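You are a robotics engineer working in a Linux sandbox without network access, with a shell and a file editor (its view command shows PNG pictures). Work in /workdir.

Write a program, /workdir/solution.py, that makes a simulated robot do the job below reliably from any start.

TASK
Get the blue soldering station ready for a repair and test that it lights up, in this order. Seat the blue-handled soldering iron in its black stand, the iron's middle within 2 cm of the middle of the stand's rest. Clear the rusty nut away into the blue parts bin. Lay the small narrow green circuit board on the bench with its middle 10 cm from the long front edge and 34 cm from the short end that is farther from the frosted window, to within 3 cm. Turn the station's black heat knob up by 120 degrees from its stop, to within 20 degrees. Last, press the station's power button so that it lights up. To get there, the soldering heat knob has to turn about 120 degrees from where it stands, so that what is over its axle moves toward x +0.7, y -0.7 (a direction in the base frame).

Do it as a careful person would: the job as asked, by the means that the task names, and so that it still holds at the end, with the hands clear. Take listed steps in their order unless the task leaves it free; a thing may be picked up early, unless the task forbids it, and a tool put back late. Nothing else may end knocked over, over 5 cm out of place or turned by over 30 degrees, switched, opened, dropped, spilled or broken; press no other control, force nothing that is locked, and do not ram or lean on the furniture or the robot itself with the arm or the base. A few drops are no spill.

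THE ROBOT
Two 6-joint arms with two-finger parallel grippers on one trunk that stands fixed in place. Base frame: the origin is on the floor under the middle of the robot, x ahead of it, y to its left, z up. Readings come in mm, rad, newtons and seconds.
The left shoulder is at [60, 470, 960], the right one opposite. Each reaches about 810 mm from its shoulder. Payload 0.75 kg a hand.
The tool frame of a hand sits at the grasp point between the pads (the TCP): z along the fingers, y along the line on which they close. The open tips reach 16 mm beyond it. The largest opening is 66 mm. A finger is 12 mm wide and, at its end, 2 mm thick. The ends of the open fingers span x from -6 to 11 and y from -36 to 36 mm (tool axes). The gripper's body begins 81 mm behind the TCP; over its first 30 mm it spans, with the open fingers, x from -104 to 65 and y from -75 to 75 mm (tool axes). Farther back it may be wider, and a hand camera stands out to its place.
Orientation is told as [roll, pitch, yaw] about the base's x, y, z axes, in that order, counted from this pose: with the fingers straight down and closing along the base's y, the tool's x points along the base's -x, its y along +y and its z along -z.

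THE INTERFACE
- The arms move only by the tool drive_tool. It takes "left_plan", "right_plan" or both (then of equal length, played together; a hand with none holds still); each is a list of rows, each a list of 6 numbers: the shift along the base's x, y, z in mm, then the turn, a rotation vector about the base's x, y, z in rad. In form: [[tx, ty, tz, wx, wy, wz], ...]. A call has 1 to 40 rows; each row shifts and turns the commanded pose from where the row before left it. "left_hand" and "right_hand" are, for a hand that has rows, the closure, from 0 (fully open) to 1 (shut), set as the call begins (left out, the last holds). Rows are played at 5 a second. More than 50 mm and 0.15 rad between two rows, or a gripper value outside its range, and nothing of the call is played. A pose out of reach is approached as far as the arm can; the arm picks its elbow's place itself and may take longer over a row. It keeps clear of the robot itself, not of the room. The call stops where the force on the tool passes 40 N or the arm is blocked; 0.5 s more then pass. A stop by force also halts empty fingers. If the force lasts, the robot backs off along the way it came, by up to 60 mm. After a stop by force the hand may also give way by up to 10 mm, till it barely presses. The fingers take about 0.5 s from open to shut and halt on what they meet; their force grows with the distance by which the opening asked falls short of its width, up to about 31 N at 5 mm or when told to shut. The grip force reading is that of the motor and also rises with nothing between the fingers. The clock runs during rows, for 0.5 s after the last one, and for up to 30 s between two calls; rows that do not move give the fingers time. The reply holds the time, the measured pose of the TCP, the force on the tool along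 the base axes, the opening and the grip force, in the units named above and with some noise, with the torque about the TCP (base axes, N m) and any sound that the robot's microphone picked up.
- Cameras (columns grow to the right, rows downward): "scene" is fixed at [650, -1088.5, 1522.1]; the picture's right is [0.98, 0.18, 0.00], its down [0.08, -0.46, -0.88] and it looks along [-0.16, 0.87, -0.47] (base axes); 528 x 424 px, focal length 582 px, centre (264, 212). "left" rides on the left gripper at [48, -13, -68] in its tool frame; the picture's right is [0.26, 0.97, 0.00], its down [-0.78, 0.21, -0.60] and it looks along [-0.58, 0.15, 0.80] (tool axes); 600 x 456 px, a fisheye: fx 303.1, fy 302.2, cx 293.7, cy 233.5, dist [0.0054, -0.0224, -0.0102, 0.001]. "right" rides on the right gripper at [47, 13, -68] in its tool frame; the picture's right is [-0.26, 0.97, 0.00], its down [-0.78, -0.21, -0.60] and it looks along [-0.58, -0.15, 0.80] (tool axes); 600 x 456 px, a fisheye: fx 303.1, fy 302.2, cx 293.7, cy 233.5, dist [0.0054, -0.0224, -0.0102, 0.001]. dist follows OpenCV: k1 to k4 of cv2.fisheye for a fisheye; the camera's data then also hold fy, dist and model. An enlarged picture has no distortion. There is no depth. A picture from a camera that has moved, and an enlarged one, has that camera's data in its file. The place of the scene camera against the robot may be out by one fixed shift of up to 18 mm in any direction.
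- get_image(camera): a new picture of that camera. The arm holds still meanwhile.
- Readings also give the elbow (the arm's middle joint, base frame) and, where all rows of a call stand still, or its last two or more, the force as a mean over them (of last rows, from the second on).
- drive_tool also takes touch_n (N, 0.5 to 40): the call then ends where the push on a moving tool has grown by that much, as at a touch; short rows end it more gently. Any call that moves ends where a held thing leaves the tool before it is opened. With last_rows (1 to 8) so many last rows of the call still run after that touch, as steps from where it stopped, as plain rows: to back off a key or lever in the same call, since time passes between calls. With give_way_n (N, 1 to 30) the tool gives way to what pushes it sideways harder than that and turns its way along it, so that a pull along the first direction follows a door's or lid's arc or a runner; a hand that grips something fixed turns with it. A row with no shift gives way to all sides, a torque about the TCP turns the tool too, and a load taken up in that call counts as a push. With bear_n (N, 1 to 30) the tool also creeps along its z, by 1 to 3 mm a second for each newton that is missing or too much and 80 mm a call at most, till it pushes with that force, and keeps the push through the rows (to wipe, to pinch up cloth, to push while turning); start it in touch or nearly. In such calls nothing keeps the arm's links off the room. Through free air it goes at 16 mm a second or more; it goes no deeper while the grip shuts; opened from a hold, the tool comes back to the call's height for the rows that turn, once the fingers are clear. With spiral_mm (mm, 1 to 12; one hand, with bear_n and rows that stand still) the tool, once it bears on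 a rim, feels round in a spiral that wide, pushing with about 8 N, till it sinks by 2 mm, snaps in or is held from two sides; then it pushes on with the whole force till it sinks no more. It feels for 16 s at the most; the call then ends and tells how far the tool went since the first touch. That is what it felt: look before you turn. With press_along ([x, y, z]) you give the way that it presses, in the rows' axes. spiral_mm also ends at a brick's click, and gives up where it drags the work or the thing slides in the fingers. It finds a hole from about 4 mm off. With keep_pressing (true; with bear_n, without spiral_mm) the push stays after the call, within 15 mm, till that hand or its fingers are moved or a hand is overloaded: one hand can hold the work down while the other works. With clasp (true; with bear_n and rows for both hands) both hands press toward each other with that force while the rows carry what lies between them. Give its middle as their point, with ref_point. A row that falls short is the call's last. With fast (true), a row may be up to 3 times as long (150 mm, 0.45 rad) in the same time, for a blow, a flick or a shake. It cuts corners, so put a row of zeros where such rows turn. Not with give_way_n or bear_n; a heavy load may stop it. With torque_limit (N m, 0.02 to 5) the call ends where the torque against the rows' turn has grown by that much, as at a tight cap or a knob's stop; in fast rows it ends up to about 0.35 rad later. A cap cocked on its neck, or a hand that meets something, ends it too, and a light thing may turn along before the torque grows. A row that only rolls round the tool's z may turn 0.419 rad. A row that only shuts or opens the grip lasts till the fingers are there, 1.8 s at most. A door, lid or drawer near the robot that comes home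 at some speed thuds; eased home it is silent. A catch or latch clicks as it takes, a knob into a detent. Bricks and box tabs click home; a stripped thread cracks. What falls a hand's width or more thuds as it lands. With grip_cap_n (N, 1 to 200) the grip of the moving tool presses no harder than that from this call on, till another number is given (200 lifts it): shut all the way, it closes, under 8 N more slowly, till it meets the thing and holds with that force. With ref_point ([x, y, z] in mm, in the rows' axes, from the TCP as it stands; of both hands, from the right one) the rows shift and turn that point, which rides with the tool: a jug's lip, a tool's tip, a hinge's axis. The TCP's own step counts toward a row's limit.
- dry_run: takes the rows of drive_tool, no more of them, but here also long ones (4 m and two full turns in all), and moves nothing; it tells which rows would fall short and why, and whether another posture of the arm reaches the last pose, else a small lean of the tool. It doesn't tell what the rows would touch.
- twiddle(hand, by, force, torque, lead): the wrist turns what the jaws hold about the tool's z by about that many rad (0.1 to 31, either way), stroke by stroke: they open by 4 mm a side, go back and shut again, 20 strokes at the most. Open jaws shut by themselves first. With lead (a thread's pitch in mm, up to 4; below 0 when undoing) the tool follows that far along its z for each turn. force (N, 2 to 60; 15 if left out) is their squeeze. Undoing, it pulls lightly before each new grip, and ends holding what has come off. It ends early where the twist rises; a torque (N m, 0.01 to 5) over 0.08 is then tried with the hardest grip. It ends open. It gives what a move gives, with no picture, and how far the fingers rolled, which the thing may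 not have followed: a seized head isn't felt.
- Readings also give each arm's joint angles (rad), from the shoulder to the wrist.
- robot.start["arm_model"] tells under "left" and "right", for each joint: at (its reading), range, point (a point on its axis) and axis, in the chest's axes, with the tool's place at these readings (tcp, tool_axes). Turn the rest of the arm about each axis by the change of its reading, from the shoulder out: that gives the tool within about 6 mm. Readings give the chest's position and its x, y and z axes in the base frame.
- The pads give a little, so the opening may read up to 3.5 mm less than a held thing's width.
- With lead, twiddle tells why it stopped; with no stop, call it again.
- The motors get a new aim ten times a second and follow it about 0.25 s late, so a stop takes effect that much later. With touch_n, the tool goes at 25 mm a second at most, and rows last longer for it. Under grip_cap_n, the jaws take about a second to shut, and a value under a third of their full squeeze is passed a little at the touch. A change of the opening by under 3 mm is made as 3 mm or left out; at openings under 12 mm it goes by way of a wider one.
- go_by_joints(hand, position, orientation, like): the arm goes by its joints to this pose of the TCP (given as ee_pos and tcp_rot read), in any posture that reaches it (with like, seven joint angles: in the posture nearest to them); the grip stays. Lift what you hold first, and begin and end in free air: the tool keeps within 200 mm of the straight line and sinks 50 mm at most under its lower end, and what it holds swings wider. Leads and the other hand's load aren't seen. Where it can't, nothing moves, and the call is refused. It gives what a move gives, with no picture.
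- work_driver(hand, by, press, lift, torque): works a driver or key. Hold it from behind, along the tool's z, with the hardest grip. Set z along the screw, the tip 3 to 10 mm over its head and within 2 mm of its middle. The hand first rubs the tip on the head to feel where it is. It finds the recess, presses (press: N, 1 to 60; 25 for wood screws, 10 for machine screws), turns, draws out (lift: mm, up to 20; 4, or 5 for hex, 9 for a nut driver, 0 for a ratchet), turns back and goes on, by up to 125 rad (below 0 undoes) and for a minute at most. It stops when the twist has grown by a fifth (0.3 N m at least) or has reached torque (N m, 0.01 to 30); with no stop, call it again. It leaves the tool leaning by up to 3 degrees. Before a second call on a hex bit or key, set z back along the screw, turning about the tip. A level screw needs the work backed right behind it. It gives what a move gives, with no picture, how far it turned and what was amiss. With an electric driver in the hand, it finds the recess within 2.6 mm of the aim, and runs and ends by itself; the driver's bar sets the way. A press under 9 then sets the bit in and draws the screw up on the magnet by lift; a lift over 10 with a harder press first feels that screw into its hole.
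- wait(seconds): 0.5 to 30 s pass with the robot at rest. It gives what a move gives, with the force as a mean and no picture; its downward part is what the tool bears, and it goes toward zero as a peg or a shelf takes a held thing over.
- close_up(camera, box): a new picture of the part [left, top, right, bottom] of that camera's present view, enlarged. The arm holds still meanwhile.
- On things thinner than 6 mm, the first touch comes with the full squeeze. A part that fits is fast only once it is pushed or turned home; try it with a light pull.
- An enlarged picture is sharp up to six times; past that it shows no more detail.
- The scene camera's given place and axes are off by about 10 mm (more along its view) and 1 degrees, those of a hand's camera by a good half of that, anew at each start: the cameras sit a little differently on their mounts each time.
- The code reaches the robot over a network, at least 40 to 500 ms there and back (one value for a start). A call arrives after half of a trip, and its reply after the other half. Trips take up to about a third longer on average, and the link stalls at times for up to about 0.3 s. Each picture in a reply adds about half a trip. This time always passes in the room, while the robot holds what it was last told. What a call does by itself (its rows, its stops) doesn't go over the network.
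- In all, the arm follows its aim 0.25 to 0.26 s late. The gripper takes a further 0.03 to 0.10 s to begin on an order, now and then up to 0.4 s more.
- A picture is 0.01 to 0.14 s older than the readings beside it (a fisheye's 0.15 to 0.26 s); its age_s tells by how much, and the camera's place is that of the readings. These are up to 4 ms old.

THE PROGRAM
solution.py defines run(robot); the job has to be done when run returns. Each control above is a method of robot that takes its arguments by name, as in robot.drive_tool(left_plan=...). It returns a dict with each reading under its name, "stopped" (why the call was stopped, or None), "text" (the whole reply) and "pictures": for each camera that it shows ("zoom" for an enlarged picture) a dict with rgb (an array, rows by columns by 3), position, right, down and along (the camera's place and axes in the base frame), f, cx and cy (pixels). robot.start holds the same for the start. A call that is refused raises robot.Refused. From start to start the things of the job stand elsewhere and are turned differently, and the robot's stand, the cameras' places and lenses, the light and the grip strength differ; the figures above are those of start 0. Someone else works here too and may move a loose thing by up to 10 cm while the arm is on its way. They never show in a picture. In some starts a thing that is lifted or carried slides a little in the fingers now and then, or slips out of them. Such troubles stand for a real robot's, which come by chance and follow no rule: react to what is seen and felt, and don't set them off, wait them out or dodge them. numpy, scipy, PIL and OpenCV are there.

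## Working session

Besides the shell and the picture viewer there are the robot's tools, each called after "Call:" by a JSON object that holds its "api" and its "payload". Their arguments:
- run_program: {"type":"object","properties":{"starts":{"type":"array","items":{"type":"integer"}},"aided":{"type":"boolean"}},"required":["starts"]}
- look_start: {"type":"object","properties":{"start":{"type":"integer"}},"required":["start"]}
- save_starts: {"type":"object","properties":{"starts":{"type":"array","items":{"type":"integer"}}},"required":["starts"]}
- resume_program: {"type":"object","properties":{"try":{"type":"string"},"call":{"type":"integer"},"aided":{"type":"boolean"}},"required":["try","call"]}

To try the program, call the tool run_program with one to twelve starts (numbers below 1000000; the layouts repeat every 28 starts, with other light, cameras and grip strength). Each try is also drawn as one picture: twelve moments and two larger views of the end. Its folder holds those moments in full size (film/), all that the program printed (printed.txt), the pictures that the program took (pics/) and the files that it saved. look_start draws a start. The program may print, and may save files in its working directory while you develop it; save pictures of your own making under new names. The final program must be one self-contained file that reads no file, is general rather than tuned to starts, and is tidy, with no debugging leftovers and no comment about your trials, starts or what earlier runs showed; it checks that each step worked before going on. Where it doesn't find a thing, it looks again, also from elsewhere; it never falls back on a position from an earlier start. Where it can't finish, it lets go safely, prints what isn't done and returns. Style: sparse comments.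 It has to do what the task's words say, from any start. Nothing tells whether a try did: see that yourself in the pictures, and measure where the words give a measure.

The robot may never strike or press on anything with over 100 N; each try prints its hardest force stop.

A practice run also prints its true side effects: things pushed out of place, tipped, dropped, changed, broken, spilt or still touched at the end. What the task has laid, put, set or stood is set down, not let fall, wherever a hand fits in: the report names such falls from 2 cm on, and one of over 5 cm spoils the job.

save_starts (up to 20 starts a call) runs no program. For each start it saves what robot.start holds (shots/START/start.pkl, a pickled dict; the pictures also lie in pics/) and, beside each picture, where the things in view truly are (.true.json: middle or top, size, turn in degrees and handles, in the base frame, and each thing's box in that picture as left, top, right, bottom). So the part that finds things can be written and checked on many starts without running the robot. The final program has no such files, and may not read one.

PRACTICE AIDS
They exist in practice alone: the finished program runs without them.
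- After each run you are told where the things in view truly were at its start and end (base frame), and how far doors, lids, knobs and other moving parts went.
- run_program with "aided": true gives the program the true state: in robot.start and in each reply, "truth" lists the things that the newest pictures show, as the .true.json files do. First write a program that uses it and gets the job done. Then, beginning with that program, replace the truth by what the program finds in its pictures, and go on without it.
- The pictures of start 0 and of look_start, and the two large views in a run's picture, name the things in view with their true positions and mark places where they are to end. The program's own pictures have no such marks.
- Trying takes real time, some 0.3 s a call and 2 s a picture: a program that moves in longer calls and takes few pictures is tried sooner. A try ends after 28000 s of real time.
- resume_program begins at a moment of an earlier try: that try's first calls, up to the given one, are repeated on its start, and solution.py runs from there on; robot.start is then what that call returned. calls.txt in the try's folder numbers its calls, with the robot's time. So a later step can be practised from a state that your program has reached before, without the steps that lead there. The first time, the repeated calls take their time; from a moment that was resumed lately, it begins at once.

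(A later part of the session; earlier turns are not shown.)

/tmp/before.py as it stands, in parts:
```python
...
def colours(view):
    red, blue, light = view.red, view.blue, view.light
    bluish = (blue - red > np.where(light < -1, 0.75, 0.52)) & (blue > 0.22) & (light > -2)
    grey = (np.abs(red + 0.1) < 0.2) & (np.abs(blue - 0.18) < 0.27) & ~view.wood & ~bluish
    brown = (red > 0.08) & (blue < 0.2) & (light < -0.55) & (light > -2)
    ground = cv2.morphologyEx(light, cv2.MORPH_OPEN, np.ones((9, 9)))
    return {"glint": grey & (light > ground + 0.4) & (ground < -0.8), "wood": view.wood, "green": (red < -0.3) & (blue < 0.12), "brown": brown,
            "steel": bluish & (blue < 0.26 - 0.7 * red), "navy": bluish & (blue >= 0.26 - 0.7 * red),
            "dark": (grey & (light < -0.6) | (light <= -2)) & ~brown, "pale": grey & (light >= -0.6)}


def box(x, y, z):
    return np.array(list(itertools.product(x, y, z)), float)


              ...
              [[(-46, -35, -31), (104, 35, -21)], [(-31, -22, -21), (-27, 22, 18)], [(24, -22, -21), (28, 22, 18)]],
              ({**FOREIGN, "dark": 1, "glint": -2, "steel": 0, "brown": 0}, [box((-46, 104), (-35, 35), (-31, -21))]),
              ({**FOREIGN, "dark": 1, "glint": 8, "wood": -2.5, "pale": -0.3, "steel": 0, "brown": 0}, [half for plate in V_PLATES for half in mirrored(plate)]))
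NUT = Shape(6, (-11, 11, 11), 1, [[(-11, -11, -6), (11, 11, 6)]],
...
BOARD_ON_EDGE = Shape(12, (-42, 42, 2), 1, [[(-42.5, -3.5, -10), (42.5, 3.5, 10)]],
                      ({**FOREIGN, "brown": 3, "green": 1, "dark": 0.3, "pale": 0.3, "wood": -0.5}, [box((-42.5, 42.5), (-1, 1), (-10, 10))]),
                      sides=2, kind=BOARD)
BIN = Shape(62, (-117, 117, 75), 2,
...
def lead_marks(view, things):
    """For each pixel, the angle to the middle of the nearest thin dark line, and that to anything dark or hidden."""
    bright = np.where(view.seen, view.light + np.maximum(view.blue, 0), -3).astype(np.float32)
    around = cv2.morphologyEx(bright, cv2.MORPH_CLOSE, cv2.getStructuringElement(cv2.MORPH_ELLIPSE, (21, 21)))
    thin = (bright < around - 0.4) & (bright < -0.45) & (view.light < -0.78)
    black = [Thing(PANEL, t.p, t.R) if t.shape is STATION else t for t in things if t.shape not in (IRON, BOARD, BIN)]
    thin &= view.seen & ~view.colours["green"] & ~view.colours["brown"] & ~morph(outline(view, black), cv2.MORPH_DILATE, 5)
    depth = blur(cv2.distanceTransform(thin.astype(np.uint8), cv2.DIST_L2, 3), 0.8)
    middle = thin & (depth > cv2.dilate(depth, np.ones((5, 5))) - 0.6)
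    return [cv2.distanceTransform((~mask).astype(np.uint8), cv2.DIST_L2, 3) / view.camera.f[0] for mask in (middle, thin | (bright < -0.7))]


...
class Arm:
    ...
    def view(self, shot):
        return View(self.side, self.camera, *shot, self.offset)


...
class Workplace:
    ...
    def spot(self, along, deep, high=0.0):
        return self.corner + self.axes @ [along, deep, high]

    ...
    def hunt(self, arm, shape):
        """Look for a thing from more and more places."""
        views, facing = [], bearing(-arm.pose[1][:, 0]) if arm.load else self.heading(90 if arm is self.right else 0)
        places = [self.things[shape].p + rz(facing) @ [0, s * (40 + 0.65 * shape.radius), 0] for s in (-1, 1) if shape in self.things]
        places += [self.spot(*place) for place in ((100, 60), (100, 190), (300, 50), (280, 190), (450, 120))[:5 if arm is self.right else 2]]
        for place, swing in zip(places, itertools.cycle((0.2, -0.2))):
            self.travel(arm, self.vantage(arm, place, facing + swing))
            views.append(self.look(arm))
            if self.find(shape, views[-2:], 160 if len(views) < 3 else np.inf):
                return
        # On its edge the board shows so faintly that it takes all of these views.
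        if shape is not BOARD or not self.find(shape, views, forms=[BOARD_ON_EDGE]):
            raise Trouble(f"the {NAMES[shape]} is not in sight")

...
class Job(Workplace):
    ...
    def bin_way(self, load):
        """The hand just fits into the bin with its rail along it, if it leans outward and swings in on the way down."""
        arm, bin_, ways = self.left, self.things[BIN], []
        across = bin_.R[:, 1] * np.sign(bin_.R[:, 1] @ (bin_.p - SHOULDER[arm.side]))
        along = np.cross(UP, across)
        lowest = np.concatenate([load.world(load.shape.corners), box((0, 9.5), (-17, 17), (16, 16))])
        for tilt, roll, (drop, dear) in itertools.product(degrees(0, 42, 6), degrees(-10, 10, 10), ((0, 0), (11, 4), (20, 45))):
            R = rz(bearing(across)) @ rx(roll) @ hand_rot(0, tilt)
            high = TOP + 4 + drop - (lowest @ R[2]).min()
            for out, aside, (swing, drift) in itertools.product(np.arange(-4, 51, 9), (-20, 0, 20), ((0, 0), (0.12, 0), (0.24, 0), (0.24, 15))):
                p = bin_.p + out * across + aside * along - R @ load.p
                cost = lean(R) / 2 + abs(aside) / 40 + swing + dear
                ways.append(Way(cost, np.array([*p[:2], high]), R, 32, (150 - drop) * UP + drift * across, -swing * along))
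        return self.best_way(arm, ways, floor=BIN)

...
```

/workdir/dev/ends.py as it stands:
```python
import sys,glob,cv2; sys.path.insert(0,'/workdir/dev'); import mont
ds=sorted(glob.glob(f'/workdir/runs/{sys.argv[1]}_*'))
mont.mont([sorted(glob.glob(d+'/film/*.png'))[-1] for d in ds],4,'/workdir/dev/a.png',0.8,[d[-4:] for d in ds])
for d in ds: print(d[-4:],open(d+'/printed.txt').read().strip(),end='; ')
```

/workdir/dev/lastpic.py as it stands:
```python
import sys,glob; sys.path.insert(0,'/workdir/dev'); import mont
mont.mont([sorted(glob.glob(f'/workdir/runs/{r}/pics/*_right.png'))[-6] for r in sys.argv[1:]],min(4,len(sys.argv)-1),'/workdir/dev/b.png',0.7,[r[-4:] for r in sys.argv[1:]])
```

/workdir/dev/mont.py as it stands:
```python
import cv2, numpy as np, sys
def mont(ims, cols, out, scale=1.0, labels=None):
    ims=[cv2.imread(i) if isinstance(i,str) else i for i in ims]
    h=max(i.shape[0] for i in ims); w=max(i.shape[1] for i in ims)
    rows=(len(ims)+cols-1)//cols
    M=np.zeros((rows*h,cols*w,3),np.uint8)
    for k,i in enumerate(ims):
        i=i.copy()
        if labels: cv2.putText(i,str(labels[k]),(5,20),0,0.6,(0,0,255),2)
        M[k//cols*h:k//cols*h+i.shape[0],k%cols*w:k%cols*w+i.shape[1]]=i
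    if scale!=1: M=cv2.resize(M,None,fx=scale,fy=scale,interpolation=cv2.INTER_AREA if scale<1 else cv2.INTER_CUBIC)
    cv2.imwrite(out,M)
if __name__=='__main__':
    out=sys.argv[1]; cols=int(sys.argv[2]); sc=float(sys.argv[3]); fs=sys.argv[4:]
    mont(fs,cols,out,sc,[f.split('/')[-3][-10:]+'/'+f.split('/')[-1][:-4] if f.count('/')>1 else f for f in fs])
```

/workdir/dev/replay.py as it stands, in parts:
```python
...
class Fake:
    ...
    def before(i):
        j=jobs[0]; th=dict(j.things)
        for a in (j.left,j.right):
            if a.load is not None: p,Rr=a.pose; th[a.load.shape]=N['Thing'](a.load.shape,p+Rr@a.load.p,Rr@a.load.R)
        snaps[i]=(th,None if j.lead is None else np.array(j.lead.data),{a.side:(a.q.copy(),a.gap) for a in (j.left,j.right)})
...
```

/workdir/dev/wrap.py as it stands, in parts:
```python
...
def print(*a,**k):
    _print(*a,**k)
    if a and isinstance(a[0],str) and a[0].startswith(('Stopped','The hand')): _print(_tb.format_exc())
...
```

```bash
cd /workdir && python3 - <<'E'
def sub(f,a,b):
    s=open(f).read(); assert s.count(a)==1,(f,a); open(f,'w').write(s.replace(a,b))
c='src/c_things.py'
sub(c,'''"wood": view.wood, "green": (red < -0.3) & (blue < 0.12), "brown": brown,\n''','''"wood": view.wood,\n            "green": (red < -0.3) & (blue < 0.12), "brown": brown,\n''')
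sub(c,'''"steel": 0, "brown": 0}, [half for''','''"steel": 0, "brown": 0},\n               [half for''')
sub(c,'''"wood": -0.5}, [box((-42.5, 42.5), (-1, 1), (-10, 10))]),\n                      sides=2''','''"wood": -0.5},\n                       [box((-42.5, 42.5), (-1, 1), (-10, 10))]), sides=2''')
sub(c,'''view.camera.f[0] for mask in (middle''','''view.camera.f[0]\n            for mask in (middle''')
sub('src/e_cell.py','''[self.spot(*place) for place in ((100, 60)''','''[self.spot(*place)\n                   for place in ((100, 60)''')
sub('src/f_job.py','''(-20, 0, 20), ((0, 0), (0.12, 0)''','''(-20, 0, 20),\n                                                                ((0, 0), (0.12, 0)''')
E
dev/build.sh final && python3 - <<'E'
import ast
print(ast.dump(ast.parse(open('/tmp/before.py').read()))==ast.dump(ast.parse(open('/workdir/solution.py').read())))
E
cp solution.py dev/final_045.py; md5sum solution.py
```

```text
True
dcc92c6fc1930a23f95745a3169aadfb  solution.py
```

Call:
{"api": "run_program", "payload": {"starts": [2036,2037,2038,2039,2040,2041,2042,2043,2044,2045,2046,2047]}}

```text
start 2036: the program ran to its end; ended at 492 s after 214 calls; force stops 0; side effects: none; picture: runs/045_start2036/film.png
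truly, at the start (base frame, mm): soldering iron middle [509.0, -286.0, 911.0], turned -45.0 degrees; iron stand top [452.0, -35.0, 931.0], turned 135.0 degrees; rusty nut middle [429.0, 44.0, 906.0], turned -124.0 degrees; salvage bin middle [566.0, 113.0, 962.0], turned 135.0 degrees; green circuit board middle [285.0, -60.0, 903.0], turned 45.0 degrees; soldering heat knob middle [635.0, -109.0, 926.0], turned to 0.0 degrees (shut 0.0, open 240.0); soldering station power button middle [597.0, -62.0, 926.0], slid to -0.0 (shut 0.0, open 2.0); soldering iron lead middle [473.0, -146.0, 908.0]; soldering iron stand middle [431.0, -57.0, 924.0], turned 135.0 degrees
truly, at the end (base frame, mm): soldering iron middle [462.0, -74.0, 937.0], turned -149.0 degrees; iron stand top [468.0, -68.0, 931.0], turned 116.0 degrees; rusty nut middle [604.0, 87.0, 914.0], turned 42.0 degrees; salvage bin middle [566.0, 113.0, 963.0], turned 135.0 degrees; green circuit board middle [538.0, -257.0, 903.0], turned 45.0 degrees; soldering heat knob middle [636.0, -109.0, 926.0], turned to 118.5 degrees (shut 0.0, open 240.0); soldering station power button middle [597.0, -63.0, 926.0], slid to -0.0 (shut 0.0, open 2.0); soldering iron stand middle [441.0, -82.0, 924.0], turned 116.0 degrees; soldering iron lead middle [504.0, -59.0, 946.0]
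truly, parts that move: soldering heat knob turns from 0 (shut) to 240 (open) degrees: 0 at the start, 0 to 118.5 on the way, 118.5 at the end; soldering station power button slides from 0 (shut) to 2 (open) mm: -0 at the start, -0 to 0.8 on the way, -0 at the end; left test bench drawer slides from 0 (shut) to 415 (open) mm: 0 at the start, 0 to 0 on the way, 0 at the end

start 2037: the program ran to its end; ended at 566 s after 259 calls; force stops 1, the hardest at 40 N; side effects: none; picture: runs/045_start2037/film.png
truly, at the start (base frame, mm): soldering iron middle [693.0, -233.0, 911.0], turned -45.0 degrees; iron stand top [480.0, -96.0, 931.0], turned 112.0 degrees; rusty nut middle [379.0, -4.0, 906.0], turned 140.0 degrees; salvage bin middle [566.0, 113.0, 962.0], turned 135.0 degrees; green circuit board middle [326.0, -97.0, 903.0], turned 45.0 degrees; soldering heat knob middle [635.0, -109.0, 926.0], turned to 0.0 degrees (shut 0.0, open 240.0); soldering station power button middle [597.0, -62.0, 926.0], slid to -0.0 (shut 0.0, open 2.0); soldering iron stand middle [453.0, -108.0, 924.0], turned 112.0 degrees; soldering iron lead middle [506.0, -94.0, 911.0]
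truly, at the end (base frame, mm): soldering iron middle [475.0, -122.0, 938.0], turned 9.0 degrees; iron stand top [463.0, -123.0, 931.0], turned 93.0 degrees; rusty nut middle [601.0, 83.0, 910.0], turned 162.0 degrees; salvage bin middle [566.0, 113.0, 963.0], turned 135.0 degrees; green circuit board middle [537.0, -258.0, 903.0], turned 44.0 degrees; soldering heat knob middle [632.0, -109.0, 926.0], turned to 116.3 degrees (shut 0.0, open 240.0); soldering station power button middle [595.0, -62.0, 926.0], slid to -0.0 (shut 0.0, open 2.0); soldering iron lead middle [429.0, -122.0, 918.0]; soldering iron stand middle [433.0, -124.0, 924.0], turned 93.0 degrees
truly, parts that move: soldering heat knob turns from 0 (shut) to 240 (open) degrees: 0 at the start, 0 to 116.3 on the way, 116.3 at the end; soldering station power button slides from 0 (shut) to 2 (open) mm: -0 at the start, -0 to 0.8 on the way, -0 at the end; left test bench drawer slides from 0 (shut) to 415 (open) mm: 0 at the start, 0 to 0 on the way, 0 at the end; bench lamp switch slides from 0 (shut) to 2 (open) mm: -0 at the start, -0 to -0 on the way, -0 at the end

start 2038: the program ran to its end; ended at 647 s after 274 calls; force stops 0; side effects: none; picture: runs/045_start2038/film.png
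truly, at the start (base frame, mm): soldering iron middle [570.0, -350.0, 911.0], turned -45.0 degrees; iron stand top [434.0, -191.0, 931.0], turned 94.0 degrees; rusty nut middle [373.0, -74.0, 906.0], turned -35.0 degrees; salvage bin middle [537.0, 54.0, 962.0], turned 143.0 degrees; green circuit board middle [287.0, -158.0, 903.0], turned 45.0 degrees; soldering heat knob middle [635.0, -179.0, 926.0], turned to 0.0 degrees (shut 0.0, open 240.0); soldering station power button middle [597.0, -133.0, 926.0], slid to -0.0 (shut 0.0, open 2.0); soldering iron stand middle [404.0, -193.0, 924.0], turned 94.0 degrees; soldering iron lead middle [487.0, -129.0, 960.0]
truly, at the end (base frame, mm): soldering iron middle [449.0, -190.0, 936.0], turned 3.0 degrees; iron stand top [436.0, -190.0, 931.0], turned 94.0 degrees; rusty nut middle [581.0, 18.0, 916.0], turned 176.0 degrees; salvage bin middle [537.0, 54.0, 963.0], turned 143.0 degrees; green circuit board middle [536.0, -326.0, 903.0], turned 46.0 degrees; soldering heat knob middle [635.0, -180.0, 926.0], turned to 116.3 degrees (shut 0.0, open 240.0); soldering station power button middle [596.0, -134.0, 926.0], slid to -0.0 (shut 0.0, open 2.0); soldering iron stand middle [406.0, -192.0, 924.0], turned 94.0 degrees; soldering iron lead middle [440.0, -103.0, 969.0]
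truly, parts that move: soldering heat knob turns from 0 (shut) to 240 (open) degrees: 0 at the start, 0 to 116.3 on the way, 116.3 at the end; soldering station power button slides from 0 (shut) to 2 (open) mm: -0 at the start, -0 to 0.5 on the way, -0 at the end; left test bench drawer slides from 0 (shut) to 415 (open) mm: 0 at the start, 0 to 0 on the way, 0 at the end

start 2039: the program ran to its end; ended at 578 s after 261 calls; force stops 0; side effects: none; picture: runs/045_start2039/film.png
truly, at the start (base frame, mm): soldering iron middle [524.0, -340.0, 911.0], turned -45.0 degrees; iron stand top [378.0, -207.0, 931.0], turned 60.0 degrees; rusty nut middle [374.0, -80.0, 906.0], turned -136.0 degrees; salvage bin middle [495.0, 102.0, 962.0], turned 136.0 degrees; green circuit board middle [418.0, -86.0, 903.0], turned 45.0 degrees; soldering heat knob middle [600.0, -144.0, 926.0], turned to 0.0 degrees (shut 0.0, open 240.0); soldering station power button middle [562.0, -98.0, 926.0], slid to -0.0 (shut 0.0, open 2.0); soldering iron stand middle [352.0, -192.0, 924.0], turned 60.0 degrees; soldering iron lead middle [461.0, -139.0, 907.0]
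truly, at the end (base frame, mm): soldering iron middle [392.0, -208.0, 938.0], turned -27.0 degrees; iron stand top [381.0, -204.0, 931.0], turned 60.0 degrees; rusty nut middle [528.0, 76.0, 910.0], turned -132.0 degrees; salvage bin middle [495.0, 102.0, 963.0], turned 136.0 degrees; green circuit board middle [502.0, -293.0, 903.0], turned 75.0 degrees; soldering heat knob middle [600.0, -144.0, 926.0], turned to 120.6 degrees (shut 0.0, open 240.0); soldering station power button middle [561.0, -97.0, 926.0], slid to -0.0 (shut 0.0, open 2.0); soldering iron stand middle [355.0, -189.0, 924.0], turned 60.0 degrees; soldering iron lead middle [388.0, -96.0, 910.0]
truly, parts that move: soldering heat knob turns from 0 (shut) to 240 (open) degrees: 0 at the start, 0 to 120.6 on the way, 120.6 at the end; soldering station power button slides from 0 (shut) to 2 (open) mm: -0 at the start, -0 to 1.1 on the way, -0 at the end

start 2040: the program ran to its end; ended at 495 s after 215 calls; force stops 0; side effects: none; picture: runs/045_start2040/film.png
truly, at the start (base frame, mm): soldering iron middle [558.0, -200.0, 911.0], turned -44.0 degrees; iron stand top [338.0, -164.0, 931.0], turned -126.0 degrees; rusty nut middle [423.0, -30.0, 906.0], turned -12.0 degrees; salvage bin middle [566.0, 113.0, 962.0], turned 135.0 degrees; green circuit board middle [285.0, -55.0, 903.0], turned 45.0 degrees; soldering heat knob middle [635.0, -109.0, 926.0], turned to 0.0 degrees (shut 0.0, open 240.0); soldering station power button middle [597.0, -62.0, 926.0], slid to -0.0 (shut 0.0, open 2.0); soldering iron stand middle [363.0, -182.0, 924.0], turned -126.0 degrees; soldering iron lead middle [485.0, -17.0, 956.0]
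truly, at the end (base frame, mm): soldering iron middle [348.0, -171.0, 940.0], turned -38.0 degrees; iron stand top [343.0, -166.0, 931.0], turned -125.0 degrees; rusty nut middle [597.0, 84.0, 910.0], turned -76.0 degrees; salvage bin middle [566.0, 113.0, 963.0], turned 135.0 degrees; green circuit board middle [535.0, -260.0, 903.0], turned 45.0 degrees; soldering heat knob middle [636.0, -109.0, 926.0], turned to 121.3 degrees (shut 0.0, open 240.0); soldering station power button middle [597.0, -62.0, 926.0], slid to -0.0 (shut 0.0, open 2.0); soldering iron stand middle [367.0, -183.0, 924.0], turned -125.0 degrees
truly, parts that move: soldering heat knob turns from 0 (shut) to 240 (open) degrees: 0 at the start, 0 to 121.3 on the way, 121.3 at the end; soldering station power button slides from 0 (shut) to 2 (open) mm: -0 at the start, -0 to 0.8 on the way, -0 at the end; left test bench drawer slides from 0 (shut) to 415 (open) mm: 0 at the start, 0 to 0 on the way, 0 at the end

start 2041: the program ran to its end; ended at 453 s after 193 calls; force stops 0; side effects: none; picture: runs/045_start2041/film.png
truly, at the start (base frame, mm): soldering iron middle [526.0, -350.0, 911.0], turned -45.0 degrees; iron stand top [402.0, -152.0, 931.0], turned -51.0 degrees; rusty nut middle [421.0, 15.0, 906.0], turned -59.0 degrees; salvage bin middle [564.0, 146.0, 962.0], turned 130.0 degrees; green circuit board middle [352.0, 28.0, 903.0], turned 45.0 degrees; soldering heat knob middle [635.0, -109.0, 926.0], turned to 0.0 degrees (shut 0.0, open 240.0); soldering station power button middle [597.0, -62.0, 926.0], slid to -0.0 (shut 0.0, open 2.0); soldering iron stand middle [426.0, -133.0, 924.0], turned -51.0 degrees; soldering iron lead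 middle [471.0, -134.0, 903.0]
truly, at the end (base frame, mm): soldering iron middle [395.0, -159.0, 936.0], turned -139.0 degrees; iron stand top [402.0, -152.0, 931.0], turned -51.0 degrees; rusty nut middle [594.0, 112.0, 910.0], turned -83.0 degrees; salvage bin middle [564.0, 146.0, 963.0], turned 130.0 degrees; green circuit board middle [538.0, -258.0, 903.0], turned 45.0 degrees; soldering heat knob middle [636.0, -109.0, 926.0], turned to 120.8 degrees (shut 0.0, open 240.0); soldering station power button middle [597.0, -63.0, 926.0], slid to -0.0 (shut 0.0, open 2.0); soldering iron stand middle [426.0, -133.0, 924.0], turned -51.0 degrees
truly, parts that move: soldering heat knob turns from 0 (shut) to 240 (open) degrees: 0 at the start, 0 to 120.8 on the way, 120.8 at the end; soldering station power button slides from 0 (shut) to 2 (open) mm: -0 at the start, -0 to 1.4 on the way, -0 at the end; left test bench drawer slides from 0 (shut) to 415 (open) mm: 0 at the start, 0 to 0 on the way, 0 at the end

start 2042: the program ran to its end; ended at 507 s after 202 calls; force stops 0; side effects: none; picture: runs/045_start2042/film.png
truly, at the start (base frame, mm): soldering iron middle [572.0, -284.0, 911.0], turned -43.0 degrees; iron stand top [449.0, -166.0, 931.0], turned -45.0 degrees; rusty nut middle [457.0, -40.0, 906.0], turned -91.0 degrees; salvage bin middle [572.0, 73.0, 962.0], turned -41.0 degrees; green circuit board middle [399.0, -101.0, 903.0], turned 45.0 degrees; soldering heat knob middle [671.0, -144.0, 926.0], turned to 0.0 degrees (shut 0.0, open 240.0); soldering station power button middle [632.0, -98.0, 926.0], slid to -0.0 (shut 0.0, open 2.0); soldering iron stand middle [470.0, -145.0, 924.0], turned -45.0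 degrees; soldering iron lead middle [506.0, -77.0, 955.0]
truly, at the end (base frame, mm): soldering iron middle [442.0, -175.0, 936.0], turned -133.0 degrees; iron stand top [449.0, -166.0, 931.0], turned -45.0 degrees; rusty nut middle [611.0, 43.0, 910.0], turned -145.0 degrees; salvage bin middle [572.0, 73.0, 963.0], turned -41.0 degrees; green circuit board middle [573.0, -292.0, 903.0], turned 45.0 degrees; soldering heat knob middle [672.0, -146.0, 926.0], turned to 115.5 degrees (shut 0.0, open 240.0); soldering station power button middle [633.0, -100.0, 926.0], slid to -0.0 (shut 0.0, open 2.0); soldering iron stand middle [470.0, -145.0, 924.0], turned -45.0 degrees
truly, parts that move: soldering heat knob turns from 0 (shut) to 240 (open) degrees: 0 at the start, 0 to 115.5 on the way, 115.5 at the end; soldering station power button slides from 0 (shut) to 2 (open) mm: -0 at the start, -0 to 1.3 on the way, -0 at the end; left test bench drawer slides from 0 (shut) to 415 (open) mm: 0 at the start, 0 to 0 on the way, 0 at the end

start 2043: the program ran to its end; ended at 605 s after 258 calls; force stops 0; side effects: none; picture: runs/045_start2043/film.png
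truly, at the start (base frame, mm): soldering iron middle [571.0, -389.0, 911.0], turned -45.0 degrees; iron stand top [388.0, -169.0, 931.0], turned 153.0 degrees; rusty nut middle [460.0, -55.0, 906.0], turned -32.0 degrees; salvage bin middle [566.0, 42.0, 962.0], turned 135.0 degrees; green circuit board middle [310.0, -121.0, 903.0], turned 45.0 degrees; soldering heat knob middle [635.0, -179.0, 926.0], turned to 0.0 degrees (shut 0.0, open 240.0); soldering station power button middle [597.0, -133.0, 926.0], slid to -0.0 (shut 0.0, open 2.0); soldering iron stand middle [374.0, -196.0, 924.0], turned 153.0 degrees; soldering iron lead middle [492.0, -231.0, 908.0]
truly, at the end (base frame, mm): soldering iron middle [382.0, -172.0, 936.0], turned -116.0 degrees; iron stand top [385.0, -165.0, 931.0], turned 154.0 degrees; rusty nut middle [595.0, 12.0, 914.0], turned -86.0 degrees; salvage bin middle [566.0, 42.0, 963.0], turned 135.0 degrees; green circuit board middle [535.0, -328.0, 903.0], turned 45.0 degrees; soldering heat knob middle [633.0, -178.0, 926.0], turned to 119.7 degrees (shut 0.0, open 240.0); soldering station power button middle [595.0, -132.0, 926.0], slid to -0.0 (shut 0.0, open 2.0); soldering iron stand middle [372.0, -193.0, 924.0], turned 154.0 degrees; soldering iron lead middle [449.0, -127.0, 943.0]
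truly, parts that move: soldering heat knob turns from 0 (shut) to 240 (open) degrees: 0 at the start, 0 to 119.7 on the way, 119.7 at the end; soldering station power button slides from 0 (shut) to 2 (open) mm: -0 at the start, -0 to 0.8 on the way, -0 at the end; left test bench drawer slides from 0 (shut) to 415 (open) mm: 0 at the start, 0 to 0 on the way, 0 at the end

start 2044: the program ran to its end; ended at 602 s after 239 calls; force stops 0; side effects: none; picture: runs/045_start2044/film.png
truly, at the start (base frame, mm): soldering iron middle [568.0, -285.0, 911.0], turned -44.0 degrees; iron stand top [514.0, -97.0, 931.0], turned -107.0 degrees; rusty nut middle [449.0, -9.0, 906.0], turned 21.0 degrees; salvage bin middle [628.0, 146.0, 962.0], turned 123.0 degrees; green circuit board middle [405.0, -1.0, 903.0], turned 45.0 degrees; soldering heat knob middle [706.0, -108.0, 926.0], turned to 0.0 degrees (shut 0.0, open 240.0); soldering station power button middle [668.0, -62.0, 926.0], slid to -0.0 (shut 0.0, open 2.0); soldering iron lead middle [527.0, -86.0, 910.0]; soldering iron stand middle [542.0, -105.0, 924.0], turned -107.0 degrees
truly, at the end (base frame, mm): soldering iron middle [525.0, -100.0, 936.0], turned -15.0 degrees; iron stand top [519.0, -99.0, 931.0], turned -106.0 degrees; rusty nut middle [658.0, 106.0, 910.0], turned 65.0 degrees; salvage bin middle [627.0, 145.0, 963.0], turned 123.0 degrees; green circuit board middle [609.0, -258.0, 903.0], turned 15.0 degrees; soldering heat knob middle [703.0, -108.0, 926.0], turned to 116.9 degrees (shut 0.0, open 240.0); soldering station power button middle [666.0, -61.0, 926.0], slid to -0.0 (shut 0.0, open 2.0); soldering iron stand middle [548.0, -107.0, 924.0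], turned -106.0 degrees
truly, parts that move: soldering heat knob turns from 0 (shut) to 240 (open) degrees: 0 at the start, 0 to 116.9 on the way, 116.9 at the end; soldering station power button slides from 0 (shut) to 2 (open) mm: -0 at the start, -0 to 0.7 on the way, -0 at the end; left test bench drawer slides from 0 (shut) to 415 (open) mm: 0 at the start, 0 to 0 on the way, 0 at the end

start 2045: the program ran to its end; ended at 636 s after 271 calls; force stops 0; side effects: none; picture: runs/045_start2045/film.png
truly, at the start (base frame, mm): soldering iron middle [604.0, -278.0, 911.0], turned -45.0 degrees; iron stand top [404.0, -146.0, 931.0], turned -8.0 degrees; rusty nut middle [407.0, 53.0, 906.0], turned -155.0 degrees; salvage bin middle [589.0, 168.0, 962.0], turned 128.0 degrees; green circuit board middle [321.0, -13.0, 903.0], turned 45.0 degrees; soldering heat knob middle [671.0, -73.0, 926.0], turned to 0.0 degrees (shut 0.0, open 240.0); soldering station power button middle [632.0, -27.0, 926.0], slid to -0.0 (shut 0.0, open 2.0); soldering iron stand middle [408.0, -117.0, 924.0], turned -8.0 degrees
truly, at the end (base frame, mm): soldering iron middle [401.0, -161.0, 936.0], turned -98.0 degrees; iron stand top [403.0, -148.0, 931.0], turned -8.0 degrees; rusty nut middle [615.0, 137.0, 910.0], turned 150.0 degrees; salvage bin middle [589.0, 168.0, 963.0], turned 128.0 degrees; green circuit board middle [568.0, -225.0, 903.0], turned 14.0 degrees; soldering heat knob middle [666.0, -73.0, 926.0], turned to 119.8 degrees (shut 0.0, open 240.0); soldering station power button middle [629.0, -26.0, 926.0], slid to -0.0 (shut 0.0, open 2.0); soldering iron stand middle [407.0, -118.0, 924.0], turned -8.0 degrees
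truly, parts that move: soldering heat knob turns from 0 (shut) to 240 (open) degrees: 0 at the start, 0 to 119.8 on the way, 119.8 at the end; soldering station power button slides from 0 (shut) to 2 (open) mm: -0 at the start, -0 to 0.7 on the way, -0 at the end; left test bench drawer slides from 0 (shut) to 415 (open) mm: 0 at the start, 0 to 0 on the way, 0 at the end

start 2046: the program ran to its end; ended at 1003 s after 425 calls; force stops 8, the hardest at 40 N; side effects: none; picture: runs/045_start2046/film.png
truly, at the start (base frame, mm): soldering iron middle [695.0, -148.0, 911.0], turned -45.0 degrees; iron stand top [418.0, -145.0, 931.0], turned -44.0 degrees; rusty nut middle [491.0, -4.0, 906.0], turned -72.0 degrees; salvage bin middle [598.0, 112.0, 962.0], turned -43.0 degrees; green circuit board middle [363.0, -110.0, 903.0], turned 45.0 degrees; soldering heat knob middle [706.0, -109.0, 926.0], turned to 0.0 degrees (shut 0.0, open 240.0); soldering station power button middle [668.0, -62.0, 926.0], slid to -0.0 (shut 0.0, open 2.0); soldering iron stand middle [439.0, -124.0, 924.0], turned -44.0 degrees
truly, at the end (base frame, mm): soldering iron middle [402.0, -134.0, 936.0], turned -135.0 degrees; iron stand top [410.0, -125.0, 931.0], turned -46.0 degrees; rusty nut middle [629.0, 87.0, 910.0], turned -84.0 degrees; salvage bin middle [597.0, 111.0, 963.0], turned -43.0 degrees; green circuit board middle [614.0, -253.0, 903.0], turned 44.0 degrees; soldering heat knob middle [726.0, -106.0, 926.0], turned to 111.7 degrees (shut 0.0, open 240.0); soldering station power button middle [686.0, -61.0, 926.0], slid to -0.0 (shut 0.0, open 2.0); soldering iron stand middle [432.0, -104.0, 924.0], turned -46.0 degrees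; soldering iron lead middle [512.0, -72.0, 925.0]
truly, parts that move: soldering heat knob turns from 0 (shut) to 240 (open) degrees: 0 at the start, 0 to 111.7 on the way, 111.7 at the end; soldering station power button slides from 0 (shut) to 2 (open) mm: -0 at the start, -0 to 1.5 on the way, -0 at the end; left test bench drawer slides from 0 (shut) to 415 (open) mm: 0 at the start, 0 to 0 on the way, 0 at the end

start 2047: the program ran to its end; ended at 598 s after 252 calls; force stops 0; side effects: none; picture: runs/045_start2047/film.png
truly, at the start (base frame, mm): soldering iron middle [500.0, -376.0, 911.0], turned -45.0 degrees; iron stand top [354.0, -223.0, 931.0], turned 27.0 degrees; rusty nut middle [322.0, -33.0, 906.0], turned -150.0 degrees; salvage bin middle [535.0, 105.0, 962.0], turned -41.0 degrees; green circuit board middle [252.0, -132.0, 903.0], turned 45.0 degrees; test bench top top [947.0, -424.0, 900.0], turned -45.0 degrees; soldering heat knob middle [600.0, -144.0, 926.0], turned to 0.0 degrees (shut 0.0, open 240.0); soldering station power button middle [562.0, -98.0, 926.0], slid to -0.0 (shut 0.0, open 2.0); soldering iron stand middle [340.0, -196.0, 924.0], turned 27.0 degrees; soldering iron lead middle [412.0, -102.0, 904.0]
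truly, at the end (base frame, mm): soldering iron middle [363.0, -231.0, 940.0], turned -59.0 degrees; iron stand top [355.0, -222.0, 931.0], turned 27.0 degrees; rusty nut middle [568.0, 71.0, 910.0], turned -15.0 degrees; salvage bin middle [535.0, 105.0, 963.0], turned -41.0 degrees; green circuit board middle [500.0, -294.0, 903.0], turned 15.0 degrees; soldering heat knob middle [597.0, -143.0, 926.0], turned to 119.6 degrees (shut 0.0, open 240.0); soldering station power button middle [559.0, -96.0, 926.0], slid to -0.0 (shut 0.0, open 2.0); soldering iron stand middle [342.0, -195.0, 924.0], turned 27.0 degrees
truly, parts that move: soldering heat knob turns from 0 (shut) to 240 (open) degrees: 0 at the start, 0 to 119.6 on the way, 119.6 at the end; soldering station power button slides from 0 (shut) to 2 (open) mm: -0 at the start, -0 to 0.8 on the way, -0 at the end; left test bench drawer slides from 0 (shut) to 415 (open) mm: 0 at the start, 0 to 0 on the way, 0 at the end
```

```bash
cd /workdir; python3 dev/ends.py 045; python3 - <<'E'
import numpy as np
D={2036:((462,-74,937),(468,-68,931),(538,-257),(635,-109)),2037:((475,-122,938),(463,-123,931),(537,-258),(635,-109)),2038:((449,-190,936),(436,-190,931),(536,-326),(635,-179)),
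2039:((392,-208,938),(381,-204,931),(502,-293),(600,-144)),2040:((348,-171,940),(343,-166,931),(535,-260),(635,-109)),2041:((395,-159,936),(402,-152,931),(538,-258),(635,-109)),
2042:((442,-175,936),(449,-166,931),(573,-292),(671,-144)),2043:((382,-172,936),(385,-165,931),(535,-328),(635,-179)),2044:((525,-100,936),(519,-99,931),(609,-258),(706,-108)),
2045:((401,-161,936),(403,-148,931),(568,-225),(671,-73)),2046:((402,-134,936),(410,-125,931),(614,-253),(706,-109)),2047:((363,-231,940),(355,-222,931),(500,-294),(600,-144))}
print()
for k,(i,s,b,kn) in D.items(): print(k,'iron %.1f'%np.linalg.norm(np.subtract(i,s)),'board %.1f'%np.linalg.norm(np.subtract(b,np.add(kn,(-98,-146)))))
E
for d in runs/045_*; do echo $d $(grep -c "left the tool" $d/calls.txt) $(grep -ci "thud" $d/calls.txt); done; head -5 runs/045_start2046/calls.txt | cut -c1-250
```

```text
2036 ; 2037 ; 2038 ; 2039 ; 2040 ; 2041 ; 2042 ; 2043 ; 2044 ; 2045 ; 2046 ; 2047 ; 
2036 iron 10.4 board 2.2
2037 iron 13.9 board 3.0
2038 iron 13.9 board 1.4
2039 iron 13.6 board 3.0
2040 iron 11.4 board 5.4
2041 iron 11.1 board 3.2
2042 iron 12.4 board 2.0
2043 iron 9.1 board 3.6
2044 iron 7.9 board 4.1
2045 iron 14.1 board 7.8
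2046 iron 13.0 board 6.3
2047 iron 15.0 board 4.5
runs/045_start2036 0 0
runs/045_start2037 0 0
runs/045_start2038 0 0
runs/045_start2039 0 0
runs/045_start2040 0 0
runs/045_start2041 0 0
runs/045_start2042 0 0
runs/045_start2043 0 0
runs/045_start2044 0 0
runs/045_start2045 0 0
runs/045_start2046 0 0
runs/045_start2047 0 0
1 1.5 s go_by_joints
2 2.7 s wait
3 3.0 s get_image
4 6.8 s drive_tool
5 7.0 s get_image
```

View /workdir/dev/a.png

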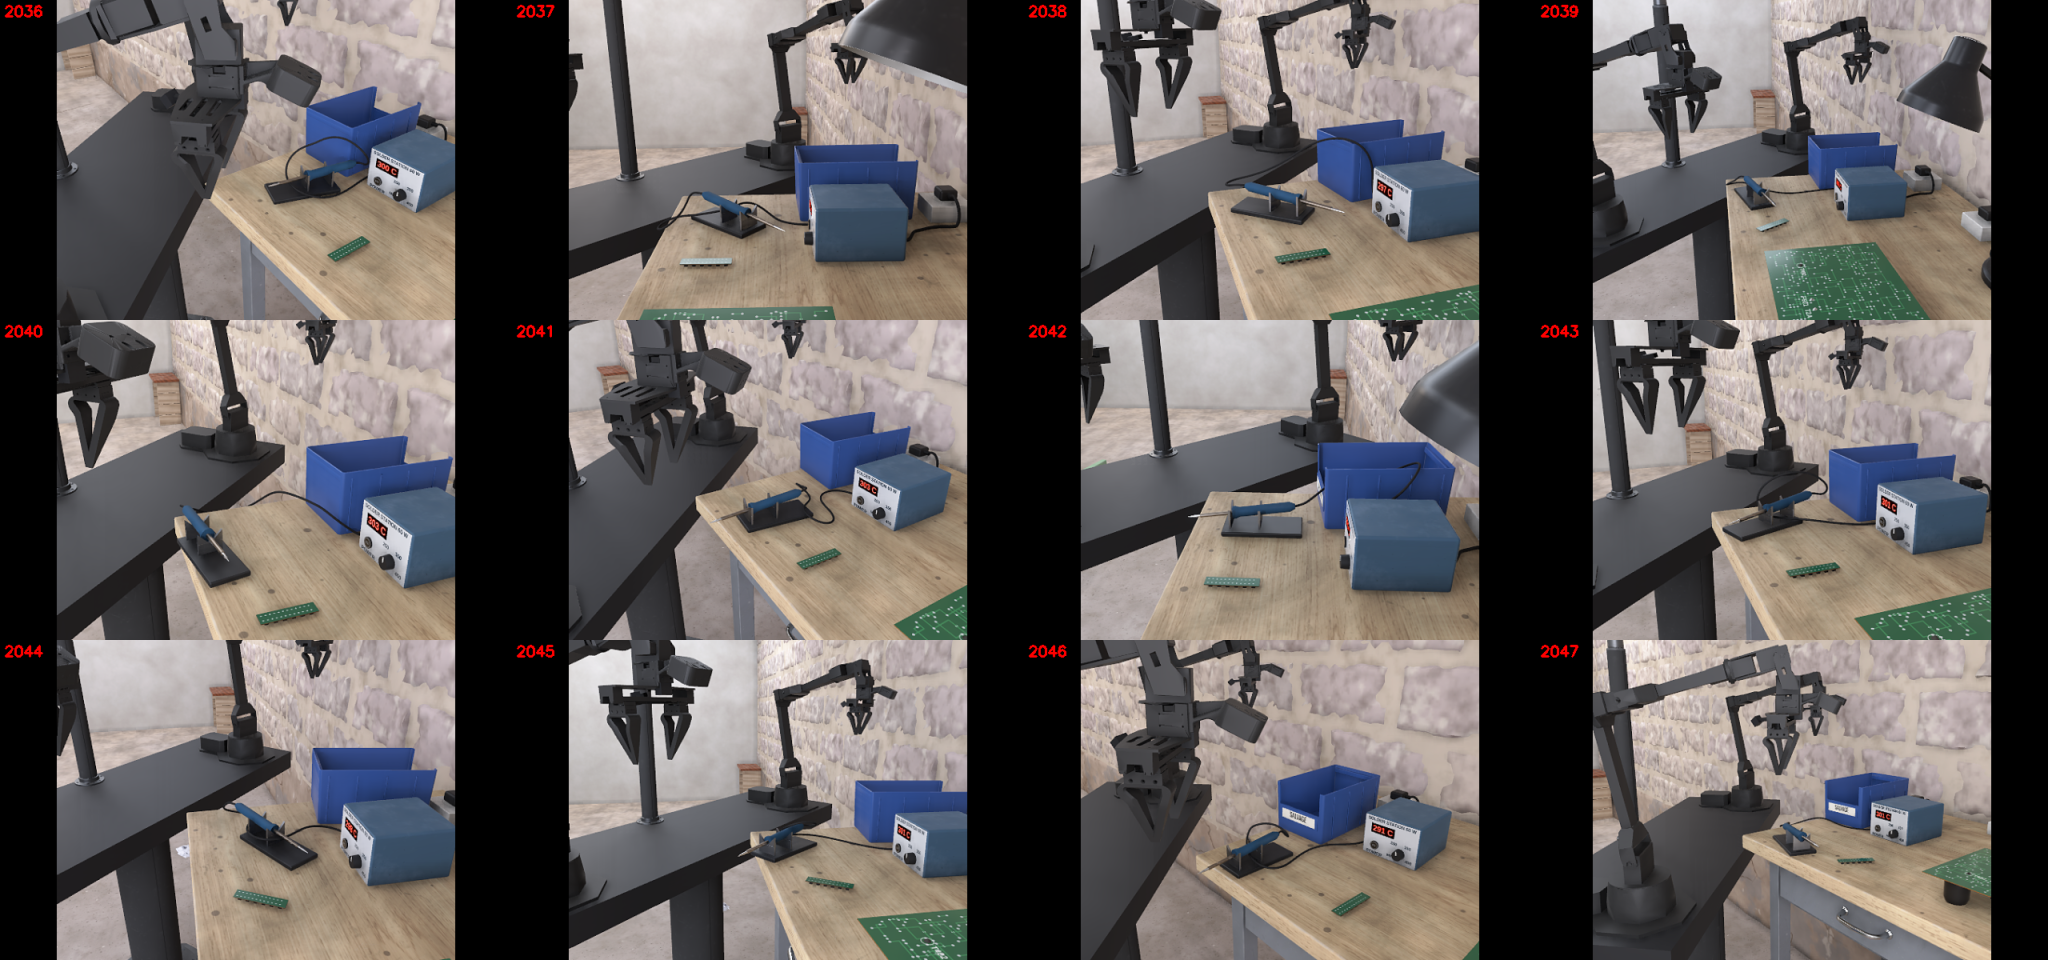

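View /workdir/runs/045_start2046/film.png

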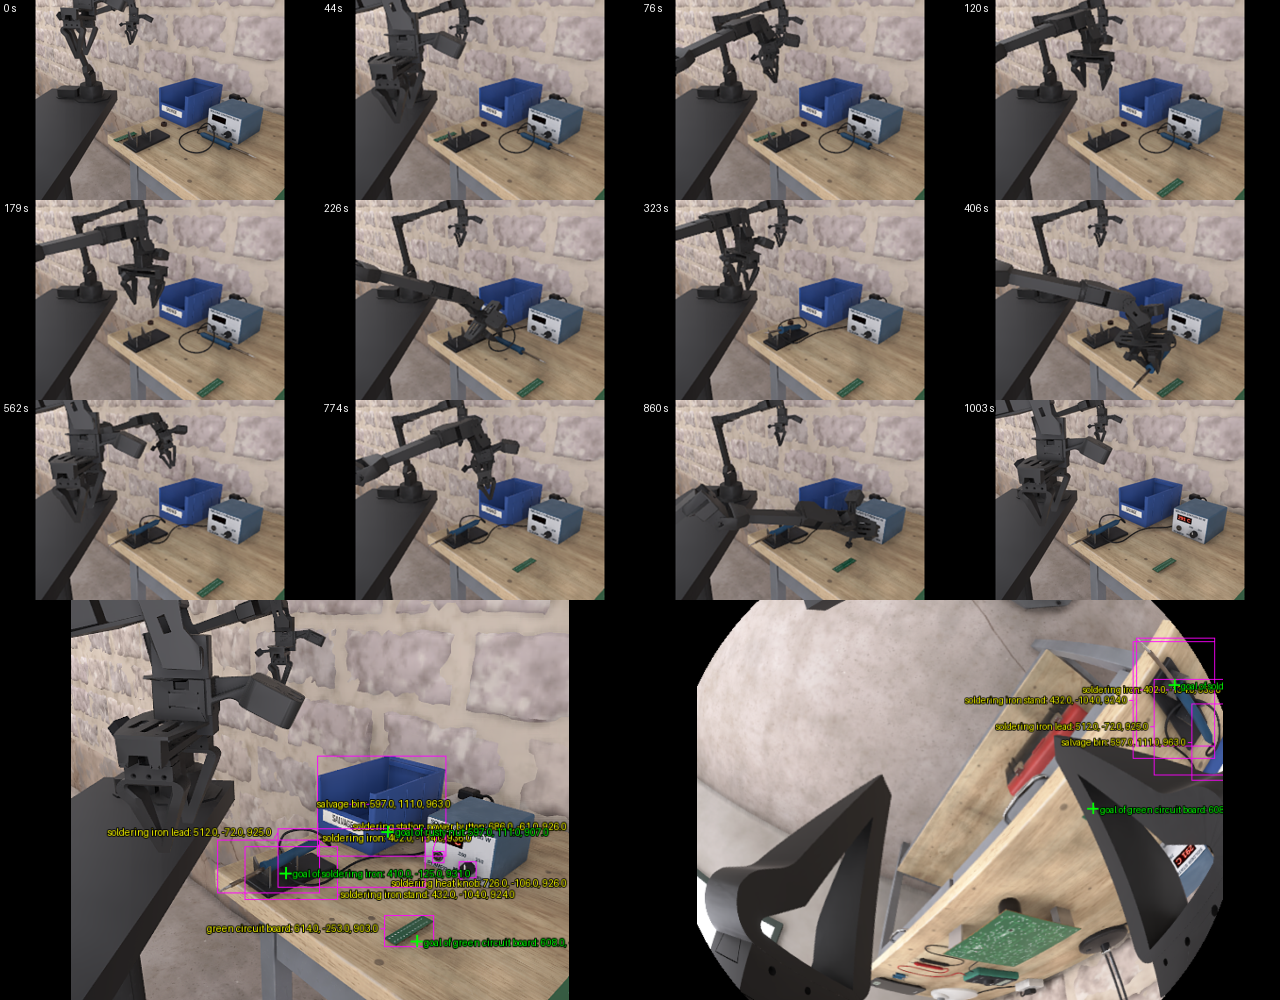

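```bash
cd /workdir && python3 dev/lastpic.py 045_start2037 045_start2039 045_start2042 045_start2044; awk 'NF>4' runs/045_start2046/calls.txt | cut -c1-200 | head -30; ls runs/045_start2046; awk '$2>820' runs/045_start2046/calls.txt | awk '{printf "%s:%s ", $1, substr($4,1,1)}'
```

```text
calls.txt
film
film.png
pics
printed.txt
solution.py
341:d 342:d 343:g 344:d 345:d 346:d 347:d 348:d 349:d 350:d 351:d 352:d 353:d 354:d 355:g 356:d 357:d 358:d 359:d 360:d 361:d 362:d 363:d 364:d 365:d 366:d 367:g 368:d 369:d 370:d 371:d 372:d 373:d 374:d 375:d 376:d 377:d 378:d 379:g 380:d 381:d 382:g 383:d 384:g 385:d 386:g 387:d 388:g 389:d 390:g 391:d 392:g 393:d 394:d 395:d 396:g 397:d 398:d 399:d 400:d 401:d 402:d 403:d 404:d 405:d 406:d 407:d 408:d 409:d 410:d 411:g 412:d 413:d 414:g 415:d 416:g 417:d 418:g 419:d 420:g 421:d 422:g 423:d 424:g 425:d 
```

View /workdir/dev/b.png

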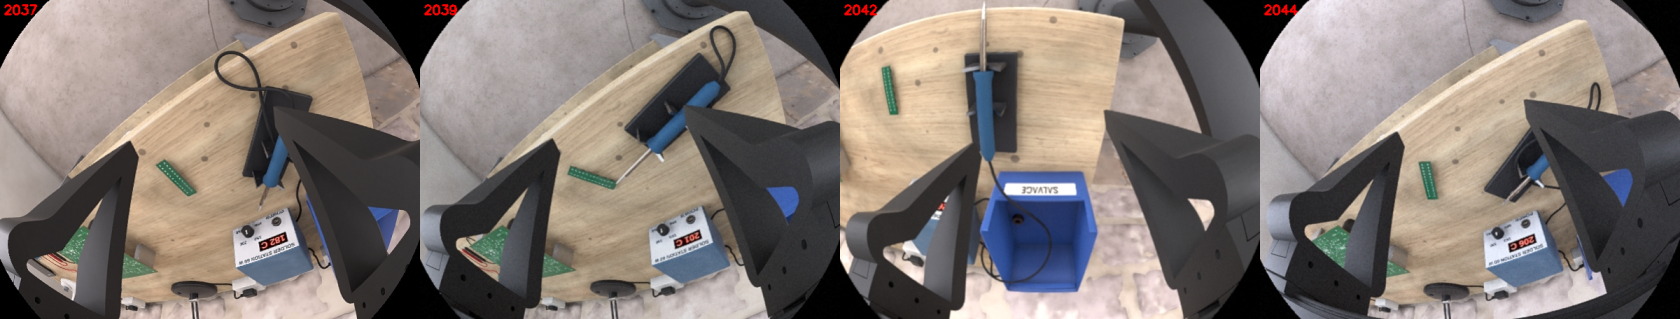

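```bash
cd /workdir && ls runs/045_start2046/pics/*.png | sed 's/.*\///' | tr '\n' ' ' | tail -c 500; cat dev/pics.py; python3 dev/pics.py 045_start2046 343 355 367 379 396 411
```

```text
2_left.png 315_left.png 326_right.png 328_right.png 331_right.png 333_right.png 335_right.png 337_right.png 341_right.png 352_right.png 361_right.png 363_right.png 365_right.png 367_right.png 370_right.png 372_right.png 376_right.png 389_right.png 392_right.png 404_right.png 417_right.png 429_right.png 432_right.png 435_right.png 437_right.png 439_right.png 441_right.png 443_right.png 447_right.png 463_right.png 466_right.png 468_right.png 470_right.png 472_right.png 474_right.png 476_right.png import sys,glob,pickle,os; sys.path.insert(0,'/workdir/dev')
import mont
def pics(run):
    L=pickle.load(open(f'/workdir/runs/{run}/log.pkl','rb')); fs=sorted(f for f in glob.glob(f'/workdir/runs/{run}/pics/*.png') if '/000' not in f)
    return dict(zip([i for i,l in enumerate(L) if i and l[2].get('pictures')],fs)),L
if __name__=='__main__':
    ims=[];lab=[]
    for a in sys.argv[1:]:
        if '_' in a: P,_=pics(a); r=a.split('start')[1]
        else: k=int(a); k=sorted(P)[k] if k<0 else k; ims.append(P[k]); lab.append(f'{r}:{k}')
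    mont.mont(ims,min(len(ims),3) if len(ims)<7 else 4,'/workdir/dev/a.png',float(os.environ.get('SC',0.85 if len(ims)<7 else 0.7)),lab)Traceback (most recent call last):
  File "/workdir/dev/pics.py", line 9, in <module>
    if '_' in a: P,_=pics(a); r=a.split('start')[1]
                     ~~~~^^^
  File "/workdir/dev/pics.py", line 4, in pics
    L=pickle.load(open(f'/workdir/runs/{run}/log.pkl','rb')); fs=sorted(f for f in glob.glob(f'/workdir/runs/{run}/pics/*.png') if '/000' not in f)
                  ~~~~^^^^^^^^^^^^^^^^^^^^^^^^^^^^^^^^^^^^^
FileNotFoundError: [Errno 2] No such file or directory: '/workdir/runs/045_start2046/log.pkl'
```

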